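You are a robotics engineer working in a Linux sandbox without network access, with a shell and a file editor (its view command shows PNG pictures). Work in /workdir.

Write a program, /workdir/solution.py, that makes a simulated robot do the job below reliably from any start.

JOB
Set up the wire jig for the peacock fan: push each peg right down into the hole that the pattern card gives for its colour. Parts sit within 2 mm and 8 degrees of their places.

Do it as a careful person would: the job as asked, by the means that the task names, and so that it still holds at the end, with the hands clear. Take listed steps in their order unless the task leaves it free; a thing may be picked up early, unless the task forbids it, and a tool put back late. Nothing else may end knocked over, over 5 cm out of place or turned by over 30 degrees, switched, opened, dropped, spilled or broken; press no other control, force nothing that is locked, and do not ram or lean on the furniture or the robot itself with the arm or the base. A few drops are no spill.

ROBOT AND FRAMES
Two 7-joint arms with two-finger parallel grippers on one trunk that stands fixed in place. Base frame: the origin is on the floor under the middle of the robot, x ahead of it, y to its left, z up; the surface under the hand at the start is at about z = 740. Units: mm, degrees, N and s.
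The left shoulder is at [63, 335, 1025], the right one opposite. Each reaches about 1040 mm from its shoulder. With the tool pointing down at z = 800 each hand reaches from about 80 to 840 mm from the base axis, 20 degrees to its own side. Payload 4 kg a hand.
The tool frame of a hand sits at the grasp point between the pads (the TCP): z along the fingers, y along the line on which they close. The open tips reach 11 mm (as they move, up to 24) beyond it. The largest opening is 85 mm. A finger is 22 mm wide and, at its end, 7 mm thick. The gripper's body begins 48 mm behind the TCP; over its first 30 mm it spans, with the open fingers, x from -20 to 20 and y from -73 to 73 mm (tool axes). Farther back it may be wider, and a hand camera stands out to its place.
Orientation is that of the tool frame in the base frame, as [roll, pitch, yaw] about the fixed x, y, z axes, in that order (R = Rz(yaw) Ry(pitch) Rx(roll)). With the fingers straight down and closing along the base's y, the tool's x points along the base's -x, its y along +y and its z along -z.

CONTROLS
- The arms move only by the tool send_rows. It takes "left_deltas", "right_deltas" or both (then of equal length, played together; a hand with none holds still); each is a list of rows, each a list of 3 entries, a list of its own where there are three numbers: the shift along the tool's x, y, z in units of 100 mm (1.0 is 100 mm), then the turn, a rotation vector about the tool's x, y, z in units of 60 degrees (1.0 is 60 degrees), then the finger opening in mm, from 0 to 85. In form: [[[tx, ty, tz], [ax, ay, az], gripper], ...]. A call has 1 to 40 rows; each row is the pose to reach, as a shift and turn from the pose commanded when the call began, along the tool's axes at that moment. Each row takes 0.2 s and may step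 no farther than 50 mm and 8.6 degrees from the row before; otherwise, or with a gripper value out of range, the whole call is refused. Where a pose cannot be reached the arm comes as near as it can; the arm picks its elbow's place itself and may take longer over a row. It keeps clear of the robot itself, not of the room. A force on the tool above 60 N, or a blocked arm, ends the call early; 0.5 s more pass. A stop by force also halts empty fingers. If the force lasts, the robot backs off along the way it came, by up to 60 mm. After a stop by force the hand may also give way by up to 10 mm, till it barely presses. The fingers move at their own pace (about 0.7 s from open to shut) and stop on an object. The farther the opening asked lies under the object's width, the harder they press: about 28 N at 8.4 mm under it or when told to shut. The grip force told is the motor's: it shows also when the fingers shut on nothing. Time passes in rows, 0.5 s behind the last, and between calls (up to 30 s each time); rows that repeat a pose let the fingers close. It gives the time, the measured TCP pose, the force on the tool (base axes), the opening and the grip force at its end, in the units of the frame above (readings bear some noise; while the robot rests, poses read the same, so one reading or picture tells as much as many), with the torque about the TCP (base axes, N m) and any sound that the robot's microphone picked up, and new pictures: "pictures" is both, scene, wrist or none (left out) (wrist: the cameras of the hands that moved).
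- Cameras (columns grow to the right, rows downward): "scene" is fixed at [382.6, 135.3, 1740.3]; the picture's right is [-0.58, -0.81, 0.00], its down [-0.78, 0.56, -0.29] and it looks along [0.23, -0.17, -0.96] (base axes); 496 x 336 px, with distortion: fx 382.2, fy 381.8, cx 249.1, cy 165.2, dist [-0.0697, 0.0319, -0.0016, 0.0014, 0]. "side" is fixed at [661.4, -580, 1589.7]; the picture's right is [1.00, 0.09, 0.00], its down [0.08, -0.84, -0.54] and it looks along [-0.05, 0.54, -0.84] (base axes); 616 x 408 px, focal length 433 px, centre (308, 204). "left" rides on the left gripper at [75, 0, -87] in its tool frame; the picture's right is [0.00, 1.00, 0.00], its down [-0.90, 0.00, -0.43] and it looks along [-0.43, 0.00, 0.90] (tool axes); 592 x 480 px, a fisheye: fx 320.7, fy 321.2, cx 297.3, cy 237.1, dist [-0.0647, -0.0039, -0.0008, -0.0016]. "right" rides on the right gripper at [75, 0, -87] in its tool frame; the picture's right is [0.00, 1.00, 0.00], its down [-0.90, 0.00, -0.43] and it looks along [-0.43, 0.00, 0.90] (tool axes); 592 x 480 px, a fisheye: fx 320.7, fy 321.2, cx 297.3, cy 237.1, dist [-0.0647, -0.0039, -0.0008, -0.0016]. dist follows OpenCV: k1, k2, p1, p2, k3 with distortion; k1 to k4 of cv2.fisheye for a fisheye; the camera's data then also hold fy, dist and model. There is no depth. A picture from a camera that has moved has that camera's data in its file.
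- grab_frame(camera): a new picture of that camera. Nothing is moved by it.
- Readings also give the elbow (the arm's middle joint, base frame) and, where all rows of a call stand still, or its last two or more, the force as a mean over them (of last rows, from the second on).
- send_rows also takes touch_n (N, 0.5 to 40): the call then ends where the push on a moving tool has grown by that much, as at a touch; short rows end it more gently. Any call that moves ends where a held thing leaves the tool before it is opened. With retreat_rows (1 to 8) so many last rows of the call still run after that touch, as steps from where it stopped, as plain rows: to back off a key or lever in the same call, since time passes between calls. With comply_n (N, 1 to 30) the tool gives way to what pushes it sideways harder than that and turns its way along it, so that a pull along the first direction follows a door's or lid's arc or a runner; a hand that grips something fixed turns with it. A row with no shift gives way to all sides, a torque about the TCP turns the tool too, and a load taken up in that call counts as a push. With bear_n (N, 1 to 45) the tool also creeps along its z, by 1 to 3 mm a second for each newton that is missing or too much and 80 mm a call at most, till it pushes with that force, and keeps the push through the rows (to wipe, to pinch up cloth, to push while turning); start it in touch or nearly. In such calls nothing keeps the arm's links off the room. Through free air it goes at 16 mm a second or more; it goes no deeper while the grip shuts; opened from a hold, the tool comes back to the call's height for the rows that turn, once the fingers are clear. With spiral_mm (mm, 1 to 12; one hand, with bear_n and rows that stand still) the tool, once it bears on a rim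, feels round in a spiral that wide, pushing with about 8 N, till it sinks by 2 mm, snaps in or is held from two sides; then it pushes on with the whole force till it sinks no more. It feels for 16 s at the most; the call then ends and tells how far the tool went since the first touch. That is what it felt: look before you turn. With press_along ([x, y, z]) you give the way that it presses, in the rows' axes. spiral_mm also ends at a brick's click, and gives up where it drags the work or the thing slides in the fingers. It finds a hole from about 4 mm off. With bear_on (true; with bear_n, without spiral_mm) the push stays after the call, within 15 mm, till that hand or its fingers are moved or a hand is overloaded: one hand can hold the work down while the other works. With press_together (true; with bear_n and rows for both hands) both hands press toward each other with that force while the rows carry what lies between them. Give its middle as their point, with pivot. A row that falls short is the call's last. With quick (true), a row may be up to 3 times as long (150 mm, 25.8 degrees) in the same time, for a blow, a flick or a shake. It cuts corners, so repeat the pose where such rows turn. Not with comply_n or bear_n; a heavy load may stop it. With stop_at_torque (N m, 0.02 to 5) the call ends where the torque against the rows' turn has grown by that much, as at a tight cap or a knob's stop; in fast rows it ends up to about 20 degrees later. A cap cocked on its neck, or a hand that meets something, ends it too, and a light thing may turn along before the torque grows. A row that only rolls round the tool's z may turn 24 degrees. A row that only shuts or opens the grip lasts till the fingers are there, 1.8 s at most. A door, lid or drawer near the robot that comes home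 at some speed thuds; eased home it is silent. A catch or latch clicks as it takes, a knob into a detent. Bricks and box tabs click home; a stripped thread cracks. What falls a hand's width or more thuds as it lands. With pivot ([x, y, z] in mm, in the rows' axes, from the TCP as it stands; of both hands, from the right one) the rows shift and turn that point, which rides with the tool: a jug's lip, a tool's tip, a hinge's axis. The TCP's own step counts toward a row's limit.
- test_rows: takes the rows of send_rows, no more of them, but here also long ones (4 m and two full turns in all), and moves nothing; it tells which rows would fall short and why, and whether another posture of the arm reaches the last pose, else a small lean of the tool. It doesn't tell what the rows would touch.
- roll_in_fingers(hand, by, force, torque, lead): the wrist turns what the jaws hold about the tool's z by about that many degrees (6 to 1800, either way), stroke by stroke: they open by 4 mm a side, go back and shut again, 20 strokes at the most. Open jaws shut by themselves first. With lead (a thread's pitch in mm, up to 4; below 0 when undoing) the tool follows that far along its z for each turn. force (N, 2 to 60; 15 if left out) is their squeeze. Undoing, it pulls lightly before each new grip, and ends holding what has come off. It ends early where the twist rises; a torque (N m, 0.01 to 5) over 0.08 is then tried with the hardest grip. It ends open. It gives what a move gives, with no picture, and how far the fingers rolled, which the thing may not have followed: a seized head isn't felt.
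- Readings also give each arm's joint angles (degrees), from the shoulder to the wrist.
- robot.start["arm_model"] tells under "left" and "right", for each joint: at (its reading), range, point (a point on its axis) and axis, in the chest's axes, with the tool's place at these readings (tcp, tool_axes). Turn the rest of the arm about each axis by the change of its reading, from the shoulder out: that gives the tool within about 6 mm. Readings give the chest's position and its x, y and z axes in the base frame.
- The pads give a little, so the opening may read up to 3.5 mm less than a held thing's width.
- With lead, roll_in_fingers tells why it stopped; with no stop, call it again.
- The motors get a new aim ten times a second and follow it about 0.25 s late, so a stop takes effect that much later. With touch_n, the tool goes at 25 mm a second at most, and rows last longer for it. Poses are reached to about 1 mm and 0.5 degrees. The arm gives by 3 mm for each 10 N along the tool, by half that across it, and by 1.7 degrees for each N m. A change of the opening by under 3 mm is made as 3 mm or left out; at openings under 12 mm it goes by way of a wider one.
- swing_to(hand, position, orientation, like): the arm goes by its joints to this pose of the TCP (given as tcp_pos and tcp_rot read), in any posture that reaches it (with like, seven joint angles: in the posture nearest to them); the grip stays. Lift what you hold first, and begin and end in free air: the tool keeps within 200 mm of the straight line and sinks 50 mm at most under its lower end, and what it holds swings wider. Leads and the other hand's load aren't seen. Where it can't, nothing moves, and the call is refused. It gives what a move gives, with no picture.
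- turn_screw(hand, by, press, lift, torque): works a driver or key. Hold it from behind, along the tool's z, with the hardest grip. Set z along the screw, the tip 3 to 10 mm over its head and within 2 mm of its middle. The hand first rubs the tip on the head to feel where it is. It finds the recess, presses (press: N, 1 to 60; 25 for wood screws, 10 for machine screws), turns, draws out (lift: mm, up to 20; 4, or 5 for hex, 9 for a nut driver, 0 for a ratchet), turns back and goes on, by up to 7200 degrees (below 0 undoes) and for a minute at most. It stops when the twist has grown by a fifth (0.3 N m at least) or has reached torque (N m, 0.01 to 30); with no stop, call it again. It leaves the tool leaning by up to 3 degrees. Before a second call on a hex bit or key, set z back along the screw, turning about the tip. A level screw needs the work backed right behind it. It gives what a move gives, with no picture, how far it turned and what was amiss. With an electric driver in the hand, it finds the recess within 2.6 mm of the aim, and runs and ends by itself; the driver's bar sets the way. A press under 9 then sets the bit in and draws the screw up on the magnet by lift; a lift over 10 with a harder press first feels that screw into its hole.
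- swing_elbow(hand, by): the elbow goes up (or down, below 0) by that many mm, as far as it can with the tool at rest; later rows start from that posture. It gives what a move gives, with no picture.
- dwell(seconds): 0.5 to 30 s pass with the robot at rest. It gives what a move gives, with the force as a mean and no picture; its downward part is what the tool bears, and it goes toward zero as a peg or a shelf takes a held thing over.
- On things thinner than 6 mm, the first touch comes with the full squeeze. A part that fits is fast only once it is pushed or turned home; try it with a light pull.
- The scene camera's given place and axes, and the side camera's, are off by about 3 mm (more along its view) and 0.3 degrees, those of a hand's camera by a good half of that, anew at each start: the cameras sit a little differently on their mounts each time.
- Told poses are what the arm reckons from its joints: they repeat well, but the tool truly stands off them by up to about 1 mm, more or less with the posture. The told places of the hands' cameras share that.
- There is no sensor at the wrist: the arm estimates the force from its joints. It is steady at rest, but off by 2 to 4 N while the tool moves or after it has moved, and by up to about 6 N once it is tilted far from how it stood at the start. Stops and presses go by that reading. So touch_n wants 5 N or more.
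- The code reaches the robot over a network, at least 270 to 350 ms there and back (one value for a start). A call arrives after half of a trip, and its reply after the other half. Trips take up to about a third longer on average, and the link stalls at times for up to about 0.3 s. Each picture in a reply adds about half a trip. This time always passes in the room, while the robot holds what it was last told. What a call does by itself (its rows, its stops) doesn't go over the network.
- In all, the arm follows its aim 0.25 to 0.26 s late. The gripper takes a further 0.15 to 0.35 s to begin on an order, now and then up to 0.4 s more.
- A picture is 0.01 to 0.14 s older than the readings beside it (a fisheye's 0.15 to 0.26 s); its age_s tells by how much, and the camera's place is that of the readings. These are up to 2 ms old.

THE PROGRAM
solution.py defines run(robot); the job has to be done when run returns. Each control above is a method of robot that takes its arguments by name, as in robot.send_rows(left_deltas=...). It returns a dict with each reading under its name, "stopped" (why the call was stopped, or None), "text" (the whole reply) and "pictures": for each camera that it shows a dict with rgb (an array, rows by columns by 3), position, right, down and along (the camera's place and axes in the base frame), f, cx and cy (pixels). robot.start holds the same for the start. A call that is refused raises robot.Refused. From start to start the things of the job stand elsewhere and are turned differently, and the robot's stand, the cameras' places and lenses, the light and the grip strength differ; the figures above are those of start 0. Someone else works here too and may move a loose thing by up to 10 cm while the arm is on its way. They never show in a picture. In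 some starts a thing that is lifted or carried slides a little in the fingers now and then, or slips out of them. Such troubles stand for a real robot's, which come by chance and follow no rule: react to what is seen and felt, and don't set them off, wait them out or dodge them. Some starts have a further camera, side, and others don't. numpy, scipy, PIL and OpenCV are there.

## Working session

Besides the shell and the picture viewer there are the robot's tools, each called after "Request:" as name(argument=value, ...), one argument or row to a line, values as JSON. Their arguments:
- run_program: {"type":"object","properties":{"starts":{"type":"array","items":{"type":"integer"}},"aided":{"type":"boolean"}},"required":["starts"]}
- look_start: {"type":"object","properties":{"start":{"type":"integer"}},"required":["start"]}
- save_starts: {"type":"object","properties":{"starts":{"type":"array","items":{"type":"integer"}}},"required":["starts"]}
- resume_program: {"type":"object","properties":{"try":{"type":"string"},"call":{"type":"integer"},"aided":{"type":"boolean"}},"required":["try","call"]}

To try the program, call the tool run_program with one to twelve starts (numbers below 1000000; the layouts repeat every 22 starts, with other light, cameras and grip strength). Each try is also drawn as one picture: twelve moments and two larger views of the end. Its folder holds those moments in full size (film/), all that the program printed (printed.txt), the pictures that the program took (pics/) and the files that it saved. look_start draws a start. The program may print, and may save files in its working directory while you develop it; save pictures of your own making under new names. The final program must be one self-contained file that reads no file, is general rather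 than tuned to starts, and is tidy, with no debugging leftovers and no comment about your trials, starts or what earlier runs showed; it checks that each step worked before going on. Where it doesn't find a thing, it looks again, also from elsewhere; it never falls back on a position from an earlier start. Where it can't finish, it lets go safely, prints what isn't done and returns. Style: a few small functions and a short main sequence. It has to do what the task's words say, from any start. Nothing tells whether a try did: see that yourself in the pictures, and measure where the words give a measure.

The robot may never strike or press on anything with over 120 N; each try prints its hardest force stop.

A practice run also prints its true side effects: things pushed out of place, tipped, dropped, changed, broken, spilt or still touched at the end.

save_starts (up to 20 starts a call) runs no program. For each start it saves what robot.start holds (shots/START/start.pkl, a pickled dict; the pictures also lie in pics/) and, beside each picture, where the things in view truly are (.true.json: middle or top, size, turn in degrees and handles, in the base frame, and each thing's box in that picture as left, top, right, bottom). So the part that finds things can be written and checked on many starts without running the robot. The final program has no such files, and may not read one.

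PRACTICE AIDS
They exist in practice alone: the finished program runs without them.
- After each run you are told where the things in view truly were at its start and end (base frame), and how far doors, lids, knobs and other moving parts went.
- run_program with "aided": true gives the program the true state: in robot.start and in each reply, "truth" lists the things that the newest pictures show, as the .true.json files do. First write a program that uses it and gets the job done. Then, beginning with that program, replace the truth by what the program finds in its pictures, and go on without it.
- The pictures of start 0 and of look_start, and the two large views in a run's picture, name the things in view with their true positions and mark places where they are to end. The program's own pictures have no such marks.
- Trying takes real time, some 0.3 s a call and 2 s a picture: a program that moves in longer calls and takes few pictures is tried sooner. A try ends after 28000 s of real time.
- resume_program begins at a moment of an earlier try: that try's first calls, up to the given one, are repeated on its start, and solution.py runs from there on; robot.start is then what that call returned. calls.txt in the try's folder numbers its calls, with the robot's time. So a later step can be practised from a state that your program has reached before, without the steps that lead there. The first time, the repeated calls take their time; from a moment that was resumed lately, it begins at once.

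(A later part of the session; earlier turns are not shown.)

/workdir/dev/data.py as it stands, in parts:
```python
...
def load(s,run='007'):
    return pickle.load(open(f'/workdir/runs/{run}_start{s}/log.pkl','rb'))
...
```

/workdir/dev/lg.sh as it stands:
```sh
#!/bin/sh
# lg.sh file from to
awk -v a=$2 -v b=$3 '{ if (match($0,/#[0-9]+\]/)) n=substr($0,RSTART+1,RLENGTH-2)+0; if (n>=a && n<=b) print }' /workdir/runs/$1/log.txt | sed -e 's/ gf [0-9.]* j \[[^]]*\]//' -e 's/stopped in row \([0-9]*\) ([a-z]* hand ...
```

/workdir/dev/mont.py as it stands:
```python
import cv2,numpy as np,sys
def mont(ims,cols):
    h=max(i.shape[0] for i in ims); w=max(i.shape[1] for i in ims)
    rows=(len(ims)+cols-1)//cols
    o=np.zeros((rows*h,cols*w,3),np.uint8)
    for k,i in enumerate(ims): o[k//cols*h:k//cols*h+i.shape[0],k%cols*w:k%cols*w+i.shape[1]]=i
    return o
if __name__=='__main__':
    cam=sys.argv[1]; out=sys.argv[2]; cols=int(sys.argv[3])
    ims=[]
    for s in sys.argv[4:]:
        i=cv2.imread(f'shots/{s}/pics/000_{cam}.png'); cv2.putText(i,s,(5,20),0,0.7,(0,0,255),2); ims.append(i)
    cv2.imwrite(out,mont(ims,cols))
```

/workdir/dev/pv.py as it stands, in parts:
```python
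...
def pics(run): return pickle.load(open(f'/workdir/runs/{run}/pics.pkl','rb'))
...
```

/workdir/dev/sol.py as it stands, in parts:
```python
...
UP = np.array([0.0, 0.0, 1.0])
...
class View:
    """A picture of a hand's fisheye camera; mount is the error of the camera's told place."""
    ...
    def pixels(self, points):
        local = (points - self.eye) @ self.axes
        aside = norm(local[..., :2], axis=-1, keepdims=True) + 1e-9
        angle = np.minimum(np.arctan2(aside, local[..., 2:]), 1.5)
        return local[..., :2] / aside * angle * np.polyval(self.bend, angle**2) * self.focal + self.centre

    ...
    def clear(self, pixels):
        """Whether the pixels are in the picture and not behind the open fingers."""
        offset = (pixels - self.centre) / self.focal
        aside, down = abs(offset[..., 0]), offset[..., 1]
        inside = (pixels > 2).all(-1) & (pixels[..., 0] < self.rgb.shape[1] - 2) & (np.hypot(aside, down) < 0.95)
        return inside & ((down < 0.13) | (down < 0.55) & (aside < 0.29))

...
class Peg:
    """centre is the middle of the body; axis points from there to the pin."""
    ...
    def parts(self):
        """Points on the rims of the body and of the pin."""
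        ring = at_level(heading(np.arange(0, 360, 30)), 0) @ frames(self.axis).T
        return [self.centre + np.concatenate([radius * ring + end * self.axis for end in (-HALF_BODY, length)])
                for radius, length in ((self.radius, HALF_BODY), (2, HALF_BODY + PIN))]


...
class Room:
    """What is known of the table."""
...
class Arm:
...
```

View /workdir/tmp/a.png

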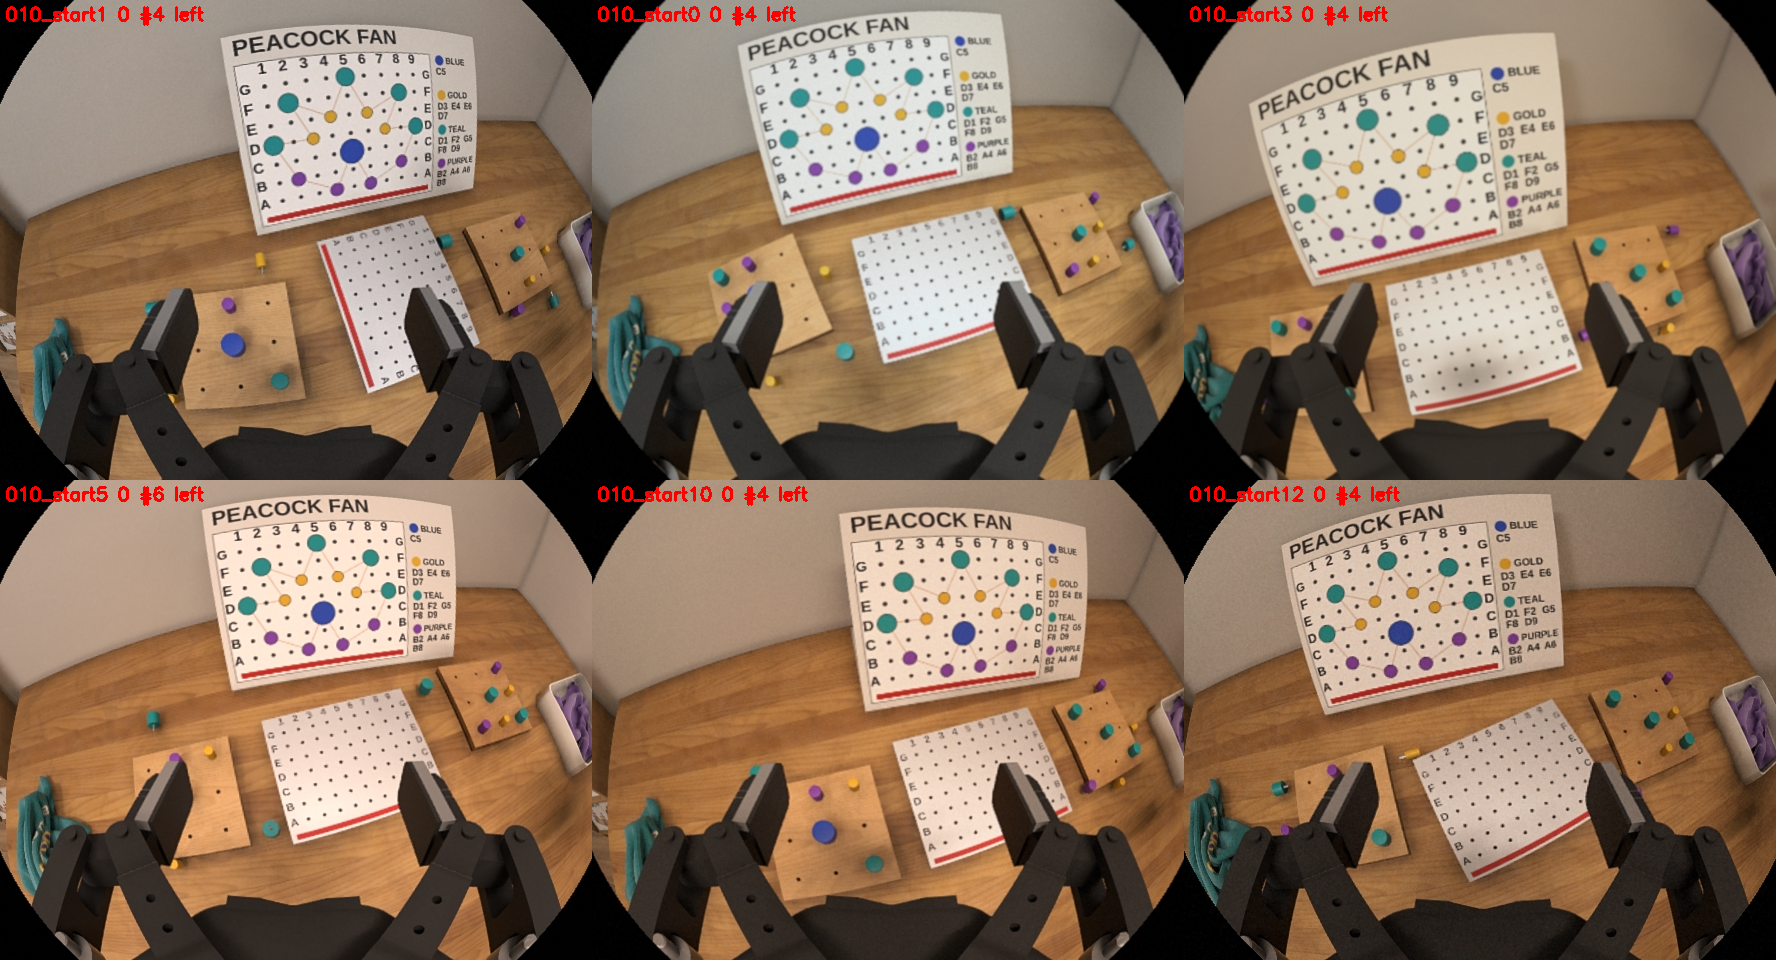

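```bash
cd /workdir && grep -E '< choose_grasp|!! ' runs/010_start5/log.txt | sed -e 's/ax\[-0.0, -0.0, -1.0\]/UPR/g' -e 's/Reach//g' | cut -c1-200 | head -40; ls runs/010_start5
```

```text
[116 #47] < choose_grasp (([588.1, 261.7, 780.3]@-7/15/0 op26 held gold[0.0, 0.0, 20.0]ax[-0.26, 0.0, 0.97] peg gold[593.2, 261.0, 761.0]UPR), seats) cpu0.1
[158 #72] < choose_grasp (([741.0, 181.0, 784.7]@-15/15/0 op26 held gold[-5.0, 0.0, 17.0]ax[-0.26, 0.0, 0.97] peg gold[740.6, 181.1, 767.0]UPR), seats) cpu0.1
[205 #98] < choose_grasp (([661.9, -295.2, 784.7]@0/15/0 op26 held gold[-5.0, 0.0, 17.0]ax[-0.26, 0.0, 0.97] peg gold[661.4, -295.2, 767.0]UPR), seats) cpu0.1
[249 #124] < choose_grasp (([713.6, -349.8, 784.7]@0/15/0 op26 held gold[-5.0, 0.0, 17.0]ax[-0.26, 0.0, 0.97] peg gold[713.2, -349.8, 767.0]UPR), seats) cpu0.1
[303 #152] < choose_grasp (([686.1, 233.3, 784.7]@-7/15/0 op42 held blue[-5.0, 0.0, 17.0]ax[-0.26, 0.0, 0.97] peg blue[685.7, 233.4, 767.0]UPR), seats) cpu0.1
[346 #177] < choose_grasp (([686.0, 285.1, 784.7]@-7/15/0 op29 held purple[-5.0, 0.0, 17.0]ax[-0.26, 0.0, 0.97] peg purple[685.6, 285.2, 767.0]UPR), seats) cpu0.1
[387 #202] < choose_grasp (([740.8, 233.1, 784.7]@-7/15/0 op29 held purple[-5.0, 0.0, 17.0]ax[-0.26, 0.0, 0.97] peg purple[740.4, 233.1, 767.0]UPR), seats) cpu0.1
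[430 #227] < choose_grasp (([621.8, 137.0, 767.3]@-105/45/0 op34 held teal[-1.0, 0.0, 22.0]ax[0.71, 0.0, -0.71] peg teal[617.9, 122.7, 751.0]ax[0.0, 0.0, 1.0]), rests) cpu0.4
[480 #248] < choose_grasp (([455.7, 115.5, 767.3]@-71/-45/-0 op34 held teal[0.0, 0.0, 23.0]ax[-0.71, 0.0, 0.71] peg teal[450.4, 130.9, 751.0]ax[-0.33, 0.95, 0.0]), seats) cpu0.1
[526 #274] < choose_grasp (([823.7, 273.6, 768.9]@1/20/0 op34 held teal[0.0, 0.0, 19.0]ax[-0.94, 0.0, -0.34] peg teal[830.2, 273.7, 751.0]ax[-1.0, -0.02, -0.0]), rests) cpu0.1
[563 #292] < choose_grasp (([463.8, 184.3, 767.3]@-22/-45/-0 op34 held teal[0.0, 0.0, 23.0]ax[-0.71, 0.0, 0.71] peg teal[448.7, 190.4, 751.0]ax[-0.93, 0.37, 0.0]), seats) cpu0.1
[610 #319] < choose_grasp (([658.6, -346.5, 784.7]@0/15/0 op34 held teal[-5.0, 0.0, 17.0]ax[-0.26, 0.0, 0.97] peg teal[658.1, -346.5, 767.0]UPR), seats) cpu0.1
[654 #344] < choose_grasp (([664.7, -242.9, 784.7]@8/15/0 op29 held purple[-5.0, 0.0, 17.0]ax[-0.26, 0.0, 0.97] peg purple[664.3, -242.9, 767.0]UPR), seats) cpu0.1
[696 #369] < choose_grasp (([716.1, -298.0, 784.7]@0/15/0 op34 held teal[-5.0, 0.0, 17.0]ax[-0.26, 0.0, 0.97] peg teal[715.7, -298.0, 767.0]UPR), seats) cpu0.1
[741 #395] < choose_grasp (([766.8, -173.1, 778.7]@15/15/0 op34 held teal[-5.0, 0.0, 17.0]ax[-0.26, 0.0, 0.97] peg teal[766.4, -173.2, 761.0]UPR), seats) cpu0.1
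[786 #421] < choose_grasp (([767.8, -353.2, 784.7]@0/15/0 op29 held purple[-5.0, 0.0, 17.0]ax[-0.26, 0.0, 0.97] peg purple[767.4, -353.2, 767.0]UPR), seats) cpu0.1
[868 #467] < choose_grasp (([666.5, 32.3, 781.3]@-15/45/0 op26 held gold[2.0, 0.0, 25.0]ax[0.71, 0.0, -0.71] peg gold[685.0, 27.4, 765.0]ax[0.0, 0.0, 1.0]), rests) cpu0.2
[910 #487] < choose_grasp (([448.6, 130.7, 767.0]@-72/-0/-0 op26 held gold[0.0, 0.0, 20.0]ax[1.0, 0.0, 0.0] peg gold[448.6, 130.7, 747.0]ax[0.31, -0.95, -0.0]), rests) cpu0.1
[948 #505] < choose_grasp (([466.5, 132.3, 766.8]@1/-45/0 op26 held gold[2.0, 0.0, 26.0]ax[-0.71, 0.0, 0.71] peg gold[449.5, 132.0, 747.0]ax[-1.0, -0.02, -0.0]), seats) cpu0.1
[991 #530] < choose_grasp (([690.5, -4.6, 779.8]@30/45/0 op20 held gold[3.0, 0.0, 24.0]ax[0.71, 0.0, -0.71] peg gold[707.0, 4.9, 765.0]ax[0.0, 0.0, 1.0]), rests) cpu0.2
[1036 #550] < choose_grasp (([450.2, 130.1, 767.0]@-73/0/-0 op26 held gold[0.0, 0.0, 20.0]ax[1.0, 0.0, 0.0] peg gold[450.2, 130.1, 747.0]ax[0.29, -0.96, -0.0]), rests) cpu0.1
[1076 #568] < choose_grasp (([386.2, 186.9, 766.8]@-13/-45/-0 op26 held gold[2.0, 0.0, 26.0]ax[-0.71, 0.0, 0.71] peg gold[369.7, 190.7, 747.0]ax[-0.97, 0.22, 0.0]), stands) cpu0.2
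[1119 #589] !! choose_grasp Trouble('the left hand has no way to take the gold peg')
[1156 #613] < choose_grasp (([668.6, 36.4, 781.3]@-30/45/0 op24 held gold[2.0, 0.0, 25.0]ax[0.71, 0.0, -0.71] peg gold[685.2, 26.9, 765.0]ax[0.0, 0.0, 1.0]), rests) cpu0.1
[1199 #633] < choose_grasp (([448.7, 251.5, 767.0]@47/-0/0 op26 held gold[0.0, 0.0, 20.0]ax[1.0, 0.0, 0.0] peg gold[448.7, 251.5, 747.0]ax[0.68, 0.73, 0.0]), rests) cpu0.1
[1246 #652] < choose_grasp (([384.1, 182.1, 766.8]@-12/-45/-0 op26 held gold[2.0, 0.0, 26.0]ax[-0.71, 0.0, 0.71] peg gold[367.5, 185.7, 747.0]ax[-0.98, 0.21, 0.0]), seats) cpu0.1
[1294 #679] < choose_grasp (([666.0, -65.1, 782.7]@22/45/0 op26 held gold[5.0, 0.0, 22.0]ax[0.71, 0.0, -0.71] peg gold[683.6, -57.8, 770.7]ax[0.0, 0.0, 1.0]), rests) cpu0.1
[1338 #699] < choose_grasp (([450.6, -123.7, 767.0]@73/0/0 op26 held gold[0.0, 0.0, 20.0]ax[1.0, 0.0, 0.0] peg gold[450.6, -123.7, 747.0]ax[0.29, 0.96, 0.0]), rests) cpu0.1
[1379 #717] < choose_grasp (([386.3, -186.8, 766.8]@8/-45/0 op26 held gold[2.0, 0.0, 26.0]ax[-0.71, 0.0, 0.71] peg gold[369.5, -189.2, 747.0]ax[-0.99, -0.14, -0.0]), seats) cpu0.1
[1426 #743] < choose_grasp (([692.2, 16.9, 782.1]@-38/45/0 op24 held gold[5.0, 0.0, 22.0]ax[0.71, 0.0, -0.71] peg gold[707.3, 5.3, 770.0]ax[0.0, 0.0, 1.0]), rests) cpu0.1
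[1473 #764] < choose_grasp (([454.3, 253.2, 767.0]@46/-0/0 op26 held gold[0.0, 0.0, 20.0]ax[1.0, 0.0, 0.0] peg gold[454.3, 253.2, 747.0]ax[0.69, 0.72, 0.0]), rests) cpu0.1
[1520 #783] < choose_grasp (([385.7, 185.6, 766.8]@-13/-45/-0 op26 held gold[2.0, 0.0, 26.0]ax[-0.71, 0.0, 0.71] peg gold[369.2, 189.4, 747.0]ax[-0.97, 0.22, 0.0]), seats) cpu0.1
[1598 #828] < choose_grasp (([665.3, -62.7, 782.4]@15/45/0 op26 held gold[5.0, 0.0, 22.0]ax[0.71, 0.0, -0.71] peg gold[683.8, -57.7, 770.4]ax[0.0, 0.0, 1.0]), rests) cpu0.1
[1646 #849] < choose_grasp (([450.4, -124.4, 767.0]@75/-0/0 op26 held gold[0.0, 0.0, 20.0]ax[1.0, 0.0, 0.0] peg gold[450.4, -124.4, 747.0]ax[0.26, 0.97, 0.0]), rests) cpu0.1
[1689 #868] < choose_grasp (([426.4, -129.7, 766.8]@-1/-45/-0 op26 held gold[2.0, 0.0, 26.0]ax[-0.71, 0.0, 0.71] peg gold[409.5, -129.4, 747.0]ax[-1.0, 0.02, 0.0]), seats) cpu0.1
[1739 #895] < choose_grasp (([677.7, 45.3, 782.0]@-68/45/0 op26 held gold[2.0, 0.0, 26.0]ax[0.71, 0.0, -0.71] peg gold[685.2, 27.0, 765.0]ax[0.0, 0.0, 1.0]), rests) cpu0.1
[1785 #916] < choose_grasp (([448.5, 250.6, 767.0]@49/-0/0 op26 held gold[0.0, 0.0, 20.0]ax[1.0, 0.0, 0.0] peg gold[448.5, 250.6, 747.0]ax[0.66, 0.75, 0.0]), rests) cpu0.1
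[1832 #935] < choose_grasp (([386.0, 129.4, 766.8]@-6/-45/-0 op26 held gold[2.0, 0.0, 26.0]ax[-0.71, 0.0, 0.71] peg gold[369.1, 131.1, 747.0]ax[-0.99, 0.1, 0.0]), seats) cpu0.1
[1909 #979] < choose_grasp (([667.4, -67.4, 781.3]@30/45/0 op24 held gold[2.0, 0.0, 25.0]ax[0.71, 0.0, -0.71] peg gold[684.0, -57.9, 765.0]ax[0.0, 0.0, 1.0]), rests) cpu0.1
[1955 #999] < choose_grasp (([448.9, -129.3, 767.0]@75/-0/0 op26 held gold[0.0, 0.0, 20.0]ax[1.0, 0.0, 0.0] peg gold[448.9, -129.3, 747.0]ax[0.26, 0.97, 0.0]), rests) cpu0.1
calls.txt
film
film.png
log.txt
meta.pkl
pics
pics.pkl
printed.txt
relief1125.png
relief1342.png
relief43.png
relief463.png
relief609.png
relief824.png
relief975.png
solution.py
state_choose_grasp_589.pkl
```

```bash
cd /workdir && cat > dev/rv.py <<'E'
import sys,pickle; sys.path.insert(0,'/workdir/dev')
from sol import *
import sol
from mont import mont
COL={30:'blue',22:'teal',17:'purple',14:'gold'}
def unplain(x):
    if isinstance(x,tuple) and len(x)==2 and isinstance(x[1],dict): return getattr(sol,x[0])(**x[1])
    if isinstance(x,list): return [unplain(v) for v in x]
    return x
class Run:
    def __init__(s,name):
        s.name=name; s.P=pickle.load(open(f'/workdir/runs/{name}/pics.pkl','rb')); s.M=pickle.load(open(f'/workdir/runs/{name}/meta.pkl','rb'))
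    def view(s,i): return View(s.P[i][2],s.M[i]['mount'])
    def truth(s,i): return s.P[i][3]
    def meta(s,i): return {k:unplain(v) for k,v in s.M[i].items()}
    def at(s,n): return [i for i,p in enumerate(s.P) if p[0]==n][0]
class Fake: pass
def state(path):
    S=pickle.load(open(path,'rb')); rob=Fake(); rob.start=S['start']
    arm=Arm(rob,S['arm']['name'])
    for k,v in S['arm'].items(): setattr(arm,k,unplain(v))
    R={k:unplain(v) for k,v in S['room'].items()}
    room=Room(R['card'],R['pattern'])
    for k,v in R.items(): setattr(room,k,v)
    room.clutter=np.unpackbits(S['clutter']).reshape(room.SHAPE)>0
    return arm,room,[unplain(a) for a in S['args']]
def crop(v,point,colour=None,half=28,scale=5,marks=()):
    x,y=v.pixels(np.array(point,float)).round().astype(int)
    img=np.pad(v.rgb,((half,half),(half,half),(0,0)))
    x=int(np.clip(x,0,591)); y=int(np.clip(y,0,479))
    c=cv2.resize(img[y:y+2*half,x:x+2*half],None,fx=scale,fy=scale,interpolation=cv2.INTER_CUBIC).clip(0,255).astype(np.uint8)[...,::-1].copy()
    if colour:
        m=cv2.resize(np.pad(v.scores[colour],half,constant_values=-1)[y:y+2*half,x:x+2*half],None,fx=scale,fy=scale)>0
        cs,_=cv2.findContours(m.astype(np.uint8),cv2.RETR_LIST,cv2.CHAIN_APPROX_NONE); cv2.drawContours(c,cs,-1,(0,0,255),1)
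    for p in marks:
        u=(v.pixels(p)-(x-half,y-half)+.5)*scale-.5
        cv2.circle(c,tuple(u.round().astype(int)),1,(0,255,0),-1)
    return c
def true_peg(t):
    c=np.array(t['centre'],float); col=COL[t['size'][0]]
    if t['tilt']<3: return Peg(col,c+5*UP,-UP)
    if t['tilt']>177: return Peg(col,c-5*UP,UP)
E
cat > dev/t_g.py <<'E'
from rv import *
R=Run('010_start5'); ims=[]
idx=[R.at(n) for n in (676,678)] if 0 else [i for i,p in enumerate(R.P) if 672<=p[0]<=679 or 738<=p[0]<=743 or 445<=p[0]<=463]
print(idx)
for i in idx:
    v=R.view(i)
    for t in R.truth(i):
        if t['name']=='jig peg' and t['size'][0]==14 and t['centre'][2]==760 and abs(t['centre'][1])>30:
            p=true_peg(t)
            if v.clear(v.pixels(p.centre)): ims.append(crop(v,p.centre,'gold',half=22,marks=p.parts()[0]))
cv2.imwrite('/workdir/tmp/a.png',mont(ims[:32],8))
E
cd dev && python3 t_g.py
```

```text
[107, 108, 109, 110, 111, 112, 113, 114, 157, 158, 159, 169, 170, 171]
```

View /workdir/tmp/a.png

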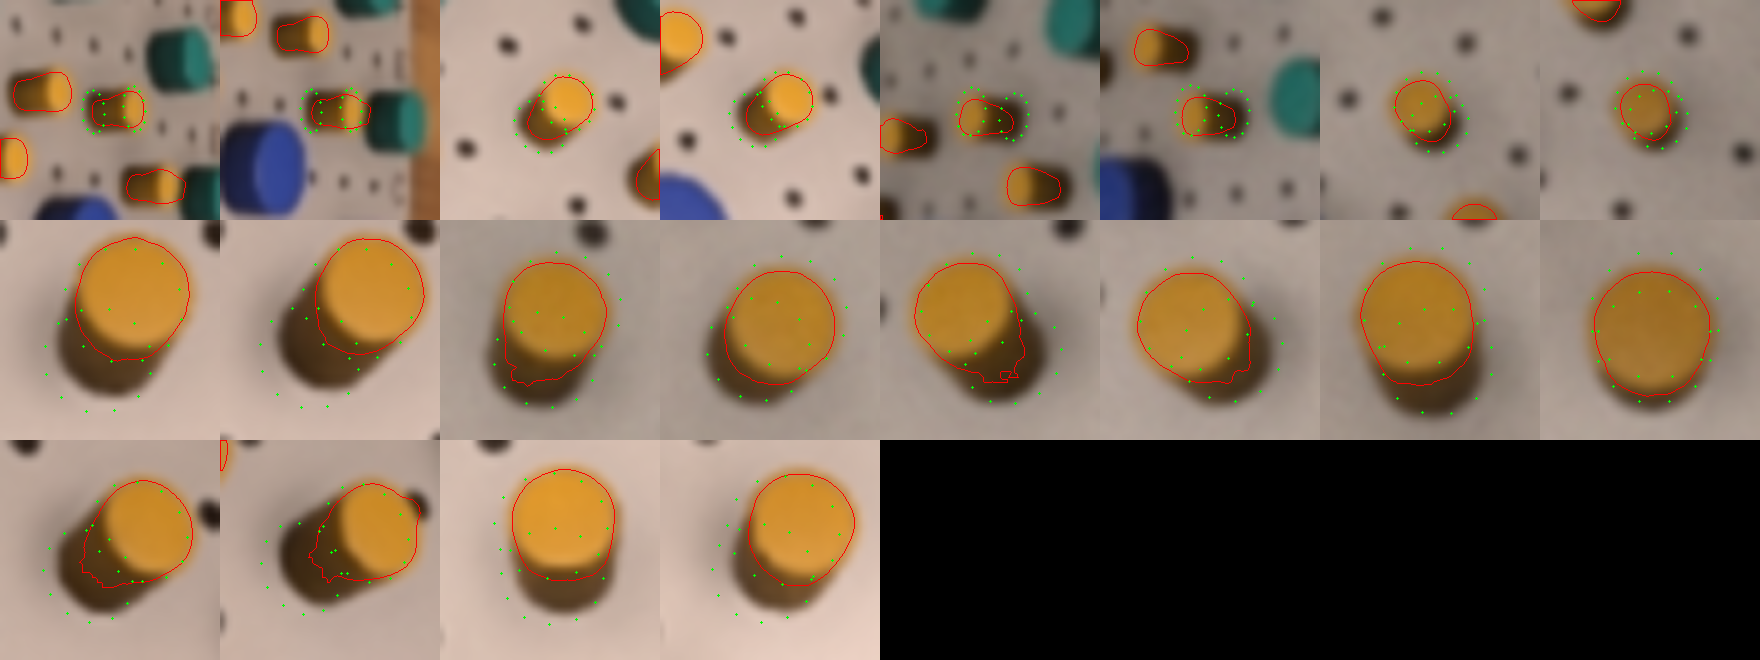

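```bash
cd /workdir && dev/lg.sh 010_start1 96 106 200 | grep -v 'choose_pl\|> take'; dev/lg.sh 010_start1 106 125 | grep 'TRUE jig peg'; echo; dev/lg.sh 010_start3 70 80 200| grep -v 'choose_pl\|> take';  dev/lg.sh 010_start3 80 105 | grep 'TRUE jig peg\|examine'; echo; dev/lg.sh 010_start10 128 140 200 | grep -v 'choose_pl\|> take'; echo; dev/lg.sh 010_start10 198 204 200| grep -v 'choose_pl\|> take'; grep -h -B3 'force on the tool[^c]*60\|too high\|above' runs/010_start[05]/log.txt | cut -c1-300 | head -20
```

```text
[184 #96] l 2 [598.4, 240.8, 857.2] -5.3/15.4/0.3 F [0.5, 0.7, -0.8] w 85.3 
[184 #97] pic 30 left
[184 #97] < find_blocks (Board((634+170.1j),85.0))
[184 #97] < examine purple[644.5, 276.8, 761.0]UPR
[184 #97] < choose_grasp (Reach([640.1, 277.4, 781.5]@-7/15/0 op29 held purple[-1.0, 0.0, 21.0]ax[-0.26, 0.0, 0.97] peg purple[644.5, 276.8, 761.0]UPR), seats)
[186 #98] l 2 [640.3, 277.6, 836.6] -7.5/14.9/0.2 F [-0.9, -0.6, -1.6] w 85.3 
[186 #99] pic 31 left
[186 #99] < find_again purple[644.2, 276.4, 761.0]UPR
[188 #100] l 3 [639.8, 277.7, 836.8] -7.5/15.0/0.3 F [-0.6, -0.1, -0.9] w 28.9 
[190 #101] l 1 [640.0, 276.8, 822.0] -7.4/14.8/-0.1 F [0.2, 0.6, -1.2] w 28.9 
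[193 #102] l 11 {'touch_n': 7} [639.9, 276.8, 781.9] -7.4/14.8/-0.1 F [-0.2, -0.6, -0.7] w 28.9 
[195 #103] l 3 [639.9, 276.9, 781.9] -7.4/14.8/-0.2 F [-0.3, -0.7, -0.7] w 7.6 
[197 #104] l 3 [639.9, 276.9, 781.9] -7.4/14.8/-0.2 F [-0.1, -0.5, -0.6] w 28.9 
[197 #104] !! take Trouble('the fingers missed the purple peg')
[197 #104] > recover left 
[199 #105] l 6 [639.8, 277.3, 837.9] -7.4/14.9/-0.1 F [-0.6, -0.2, -2.2] w 28.9 
[201 #106] l 3 [639.6, 277.1, 836.9] -7.4/14.8/-0.1 F [-0.4, -0.1, -2.1] w 85.3 
[201 #106] > survey (left, right) 
[205 #109] TRUE jig peg 17.0 [592.0, 280.0, 749.0] yaw -97.0 tilt 90

[130 #70] l 2 [625.6, 198.7, 838.4] -9.2/20.8/0.2 F [0.0, -0.8, -0.6] w 85.1 
[130 #71] pic 24 left
[130 #71] < find_blocks ()
[130 #71] < examine gold[681.8, 229.7, 747.0]ax[-0.14, 0.99, 0.0]
[130 #71] < choose_grasp (Reach([681.8, 229.7, 767.0]@-82/-0/-0 op26 held gold[0.0, 0.0, 20.0]ax[-1.0, 0.0, 0.0] peg gold[681.8, 229.7, 747.0]ax[-0.14, 0.99, 0.0]), rests)
[134 #72] l 12 [681.8, 228.5, 822.1] -82.4/-0.1/0.2 F [0.1, -1.7, 0.2] w 85.1 
[134 #73] pic 25 left
[134 #73] < find_again gold[682.0, 231.7, 747.0]ax[-0.14, 0.99, 0.0]
[136 #74] l 3 [682.3, 229.8, 821.8] -82.1/0.1/0.1 F [0.3, -1.7, 0.1] w 25.5 
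[138 #75] l 1 [681.8, 232.6, 806.4] -82.1/0.1/0.1 F [-0.4, -1.7, 0.9] w 25.5 
[140 #76] l 10 {'touch_n': 7} [682.0, 231.4, 766.5] -82.1/0.1/0.1 F [0.0, -2.4, 0.8] w 25.5 
[142 #77] l 3 [682.0, 231.5, 766.8] -82.1/0.1/0.1 F [0.0, -2.4, 0.7] w 5.5 
[144 #78] l 3 [682.0, 231.5, 766.8] -82.1/0.1/0.1 F [0.0, -2.3, 0.7] w 26.5 
[144 #78] !! take Trouble('the fingers missed the gold peg')
[144 #78] > recover left 
[146 #79] l 6 [682.1, 231.4, 821.8] -82.2/0.1/0.1 F [-0.2, -2.2, -1.2] w 26.5 
[148 #80] l 3 [681.9, 231.6, 821.7] -82.1/0.1/0.1 F [-0.1, -2.2, -1.2] w 85.1 
[148 #80] > survey (left, right) 
[153 #83] TRUE jig peg 14.0 [617.0, 229.0, 747.0] yaw 17.0 tilt 90
[177 #99] > examine left gold[618.2, 224.0, 747.0]ax[-0.29, 0.96, 0.0]
[181 #103] < examine gold[617.5, 224.5, 747.0]ax[-0.31, 0.95, 0.0]

[246 #128] HELD gold true-est tool [2.1, 0.3, -2.5] base [-0.1, -0.4, 3.3] tilt 1 est 0
[246 #128] pic 36 right
[246 #128] TRUE jig peg 14.0 [633.0, -110.0, 819.0] yaw 8.0 tilt 1
[248 #129] r 1 [616.3, -117.9, 822.1] 22.3/45.0/0.1 F [-1.8, -0.1, 2.9] w 14.0 
[250 #130] r 7 {'touch_n': 7} [615.6, -117.5, 796.3] 22.4/45.0/0.1 F [-2.5, 1.1, 2.7] w 14.0 
[253 #131] r 10 {'touch_n': 5} [616.8, -116.8, 788.4] 22.4/45.5/0.1 F [-2.1, 0.4, 1.8] w 14.0 ["TOUCH 10
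[254 #132] r 4 {'bear_n': 10} [617.3, -116.6, 788.3] 22.4/45.7/0.1 F [-3.2, -0.2, 9.7] w 14.0 
[272 #133] r 4 {'bear_n': 10, 'spiral_mm': 5} [622.0, -120.4, 779.1] 20.2/45.9/0.1 F [-1.6, 5.6, 8.1] w 14.0 ['the right tool went since the first touch: [4.7, -3.8, -9.2]']
[273 #134] r 4 {'bear_n': 14} [621.9, -120.4, 779.1] 20.2/46.1/0.0 F [-4.8, 3.9, 14.7] w 14.0 
[273 #134] > let_go right 26.0
[276 #135] r 3 [622.1, -120.3, 779.0] 20.2/46.1/0.0 F [-1.9, 0.9, 0.3] w 26.0 
[277 #136] r 4 [620.8, -124.7, 823.8] 19.7/45.0/-0.1 F [-1.8, 1.2, 1.2] w 26.0 
[278 #137] r 1 [621.5, -120.8, 833.7] 20.2/45.6/-0.1 F [-2.4, 1.1, -0.4] w 26.0 
[281 #138] r 3 [621.4, -120.9, 833.3] 20.2/45.6/0.0 F [-2.0, 1.1, -0.4] w 85.2 
[281 #139] pic 37 right
[281 #139] TRUE jig peg 14.0 [648.0, -108.0, 761.0] yaw -71.0 tilt 90
[281 #139] < find_again None
[281 #139] !! push_home Trouble('the gold peg does not stand in its hole')
[281 #139] > recover right 
[283 #140] r 2 [621.9, -120.8, 849.3] 20.2/45.5/-0.1 F [-2.8, -0.5, 0.2] w 85.2 
[283 #140] > survey (left, right) 

[393 #198] l 19 [430.9, 335.1, 949.9] -0.2/-0.2/0.0 F [-1.5, 0.6, 0.0] w 85.2 
[393 #198] > examine left gold[450.0, 130.0, 747.0]ax[-0.3, 0.96, 0.0]
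[395 #199] l 5 [465.2, 168.9, 852.4] -27.8/-5.7/-0.2 F [-0.5, -0.3, 2.8] w 85.2 
[395 #200] pic 52 left
[395 #200] TRUE jig peg 14.0 [454.0, 126.0, 747.0] yaw -162.0 tilt 90
[397 #201] l 2 [426.6, 96.6, 852.4] -27.8/-5.7/-0.1 F [0.3, 0.2, 1.4] w 85.2 
[397 #202] pic 53 left
[397 #202] < find_blocks ()
[397 #202] < examine gold[451.6, 130.8, 747.0]ax[0.33, -0.95, -0.0]
[397 #202] < choose_grasp (Reach([451.6, 130.8, 767.0]@-71/-0/-0 op26 held gold[0.0, 0.0, 20.0]ax[1.0, 0.0, 0.0] peg gold[451.6, 130.8, 747.0]ax[0.33, -0.95, -0.0]), rests)
[401 #203] l 7 [452.4, 130.5, 822.3] -71.2/0.2/-0.1 F [1.1, -0.7, 1.8] w 85.2 
[401 #204] pic 54 left
[401 #204] TRUE jig peg 14.0 [388.0, 133.0, 747.0] yaw 38.0 tilt 90
[401 #204] < find_again None
[401 #204] !! take Trouble('the gold peg is no longer where it was')
[401 #204] > recover left 
[2612 #1400]   send_ l 11 {'touch_n': 5} [667.9, 36.9, 790.7] -22.3/45.0/0.1 F [-1.8, -1.8, 3.0] w 13.7 gf 20.0 j [38, 51, 15, 105, 13, -20, -24] ["stopped in row 8 (left hand): the force on the tool changed by as much as was asked; the commanded pose now lies on the row's line, as far along as the 
[2614 #1401]   send_ l 4 {'bear_n': 10} [668.7, 36.5, 790.6] -22.2/45.6/0.0 F [-3.6, -1.2, 9.6] w 13.7 gf 19.8 j [38, 51, 16, 105, 13, -21, -24] 
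[2623 #1402]   send_ l 4 {'bear_n': 10, 'spiral_mm': 5} [665.0, 39.0, 779.0] -22.9/45.5/-1.2 F [-2.0, -0.8, 1.4] w 13.7 gf 20.5 j [35, 52, 13, 106, 15, -24, -24] ['the left tool went since the first touch: [-3.7, 2.5, -11.3]', 'stopped in row 4 (left hand): it sank and bears again, or is held from t
[2625 #1403]   send_ l 4 {'bear_n': 14} [666.8, 38.7, 779.3] -23.2/46.2/-0.9 F [-3.4, -2.1, 1.8] w 13.7 gf 20.0 j [35, 52, 14, 106, 14, -25, -23] ['stops so far: 1, the hardest at 60 N', 'stopped in row 4 (left hand): the force on the tool passed its limit at 60 N (the readings are from after the st
--
[2808 #1402]   send_ l 10 {'touch_n': 5} [693.5, 19.0, 790.3] -45.5/45.3/0.2 F [0.7, 1.0, 1.2] w 13.9 gf 23.3 j [3, 57, -24, 94, 33, -9, 1] ["stopped in row 9 (left hand): the force on the tool changed by as much as was asked; the commanded pose now lies on the row's line, as far along as the tool g
[2810 #1403]   send_ l 4 {'bear_n': 10} [694.5, 18.1, 790.0] -45.7/45.9/0.3 F [-2.0, 0.8, 8.8] w 13.9 gf 23.8 j [4, 57, -23, 94, 33, -10, 2] 
[2827 #1404]   send_ l 4 {'bear_n': 10, 'spiral_mm': 5} [691.0, 22.1, 779.7] -49.1/47.1/1.3 F [-0.6, 1.4, 8.6] w 13.5 gf 24.1 j [1, 59, -25, 95, 36, -12, 4] ['the left tool went since the first touch: [-2.4, 3.0, -1.6]']
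[2829 #1405]   send_ l 4 {'bear_n': 14} [690.9, 22.4, 779.7] -49.2/47.6/1.2 F [0.8, 1.1, 1.1] w 13.5 gf 23.8 j [1, 59, -25, 95, 36, -13, 4] ['stops so far: 1, the hardest at 60 N', 'stopped in row 4 (left hand): the force on the tool passed its limit at 60 N (the readings are from after the stop); t
```

```bash
cd /workdir && python3 - <<'E'
import re,glob,numpy as np
for f in sorted(glob.glob('runs/010*/log.txt')):
    L=open(f).read().split('\n'); out=[]; n=0; last=None
    for l in L:
        if '< choose_grasp' in l: last=re.search(r'@(\S+) op',l).group(1)
        m=re.search(r'#(\d+)\].*HELD (\w+) true-est tool (\[.*?\]) base (\[.*?\]) tilt (\d+) est (\d+)',l)
        if m:
            e=np.array(eval(m[3])); n+=1
            if np.linalg.norm(e)>2.7 or abs(int(m[5])-int(m[6]))>2: out.append(f"#{m[1]} {m[2]} {last} tool{m[3]} base{m[4]} tilt {m[5]}/{m[6]}")
    print(f,n); print('\n'.join('   '+o for o in out if 1)[:1500])
E
python3 - <<'E'
import re,glob,collections
C=collections.Counter()
for f in sorted(glob.glob('/workdir/runs/010*/log.txt')):
    t=open(f).read()
    for blk in t.split('> push_home')[1:]:
        blk=re.split(r'> examine|> survey',blk)[0]
        m=re.search(r'@\S+?/(\d+)/\S+ op\d+ held (\w+)',blk)
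        if not m: continue
        kind='spiral' if 'spiral_mm' in blk else 'press' if "'bear_n': 10" in blk else 'direct'
        res='fail' if '!!' in blk else 'nosank' if kind=='spiral' and 'it sank' not in blk else 'ok'
        C[m[1],kind,res]+=1
for k in sorted(C): print(k,C[k])
E
```

```text
runs/010_start0/log.txt 48
   #899 gold 33/-45/0 tool[2.0, 0.4, -2.4] base[1.0, -1.0, 2.9] tilt 31/30
   #966 gold 9/-45/0 tool[-1.3, -0.6, 0.8] base[-0.6, 0.5, -1.5] tilt 3/0
   #1062 gold -13/-45/-0 tool[2.3, -0.6, 0.0] base[0.6, -1.7, 1.6] tilt 3/0
   #1244 gold -13/-45/-0 tool[1.0, 0.1, -1.0] base[-0.0, -0.1, 1.4] tilt 3/0
   #1397 gold 2/-45/0 tool[1.0, -0.5, -0.6] base[0.4, 0.4, 1.2] tilt 3/0
runs/010_start1/log.txt 28
   #332 purple 0/15/0 tool[-2.7, -0.5, -0.3] base[-2.6, -0.9, -0.4] tilt 0/0
   #472 teal 10/-45/0 tool[0.3, -0.3, 3.3] base[2.0, 1.5, -2.1] tilt 1/0
runs/010_start10/log.txt 36
   #126 gold 24/-45/0 tool[2.3, -0.3, -2.1] base[1.4, 1.0, 2.6] tilt 30/30
   #128 gold 24/-45/0 tool[2.1, 0.3, -2.5] base[-0.1, -0.4, 3.3] tilt 1/0
   #623 gold 0/15/0 tool[2.4, -1.5, -0.5] base[1.4, 2.2, 1.1] tilt 0/0
runs/010_start12/log.txt 10

runs/010_start3/log.txt 9

runs/010_start5/log.txt 54
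   #136 gold 0/15/0 tool[2.8, -0.6, -0.6] base[2.1, 1.5, 1.3] tilt 0/0
   #189 purple -7/15/0 tool[-2.2, -2.3, 0.9] base[-0.9, 2.8, -1.5] tilt 0/0
   #261 teal -71/-45/-0 tool[-0.2, -2.1, -2.2] base[-0.1, 2.7, 1.4] tilt 1/0
   #727 gold 8/-45/0 tool[2.3, 0.2, -1.8] base[1.7, 0.7, 2.4] tilt 31/30
   #1181 gold -14/-45/-0 tool[0.1, -2.3, -0.7] base[1.4, 1.9, 0.6] tilt 3/0
('15', 'direct', 'fail') 1
('15', 'direct', 'ok') 38
('15', 'press', 'ok') 7
('15', 'spiral', 'ok') 8
('45', 'direct', 'ok') 16
('45', 'press', 'ok') 7
('45', 'spiral', 'fail') 1
('45', 'spiral', 'nosank') 1
('45', 'spiral', 'ok') 14
```

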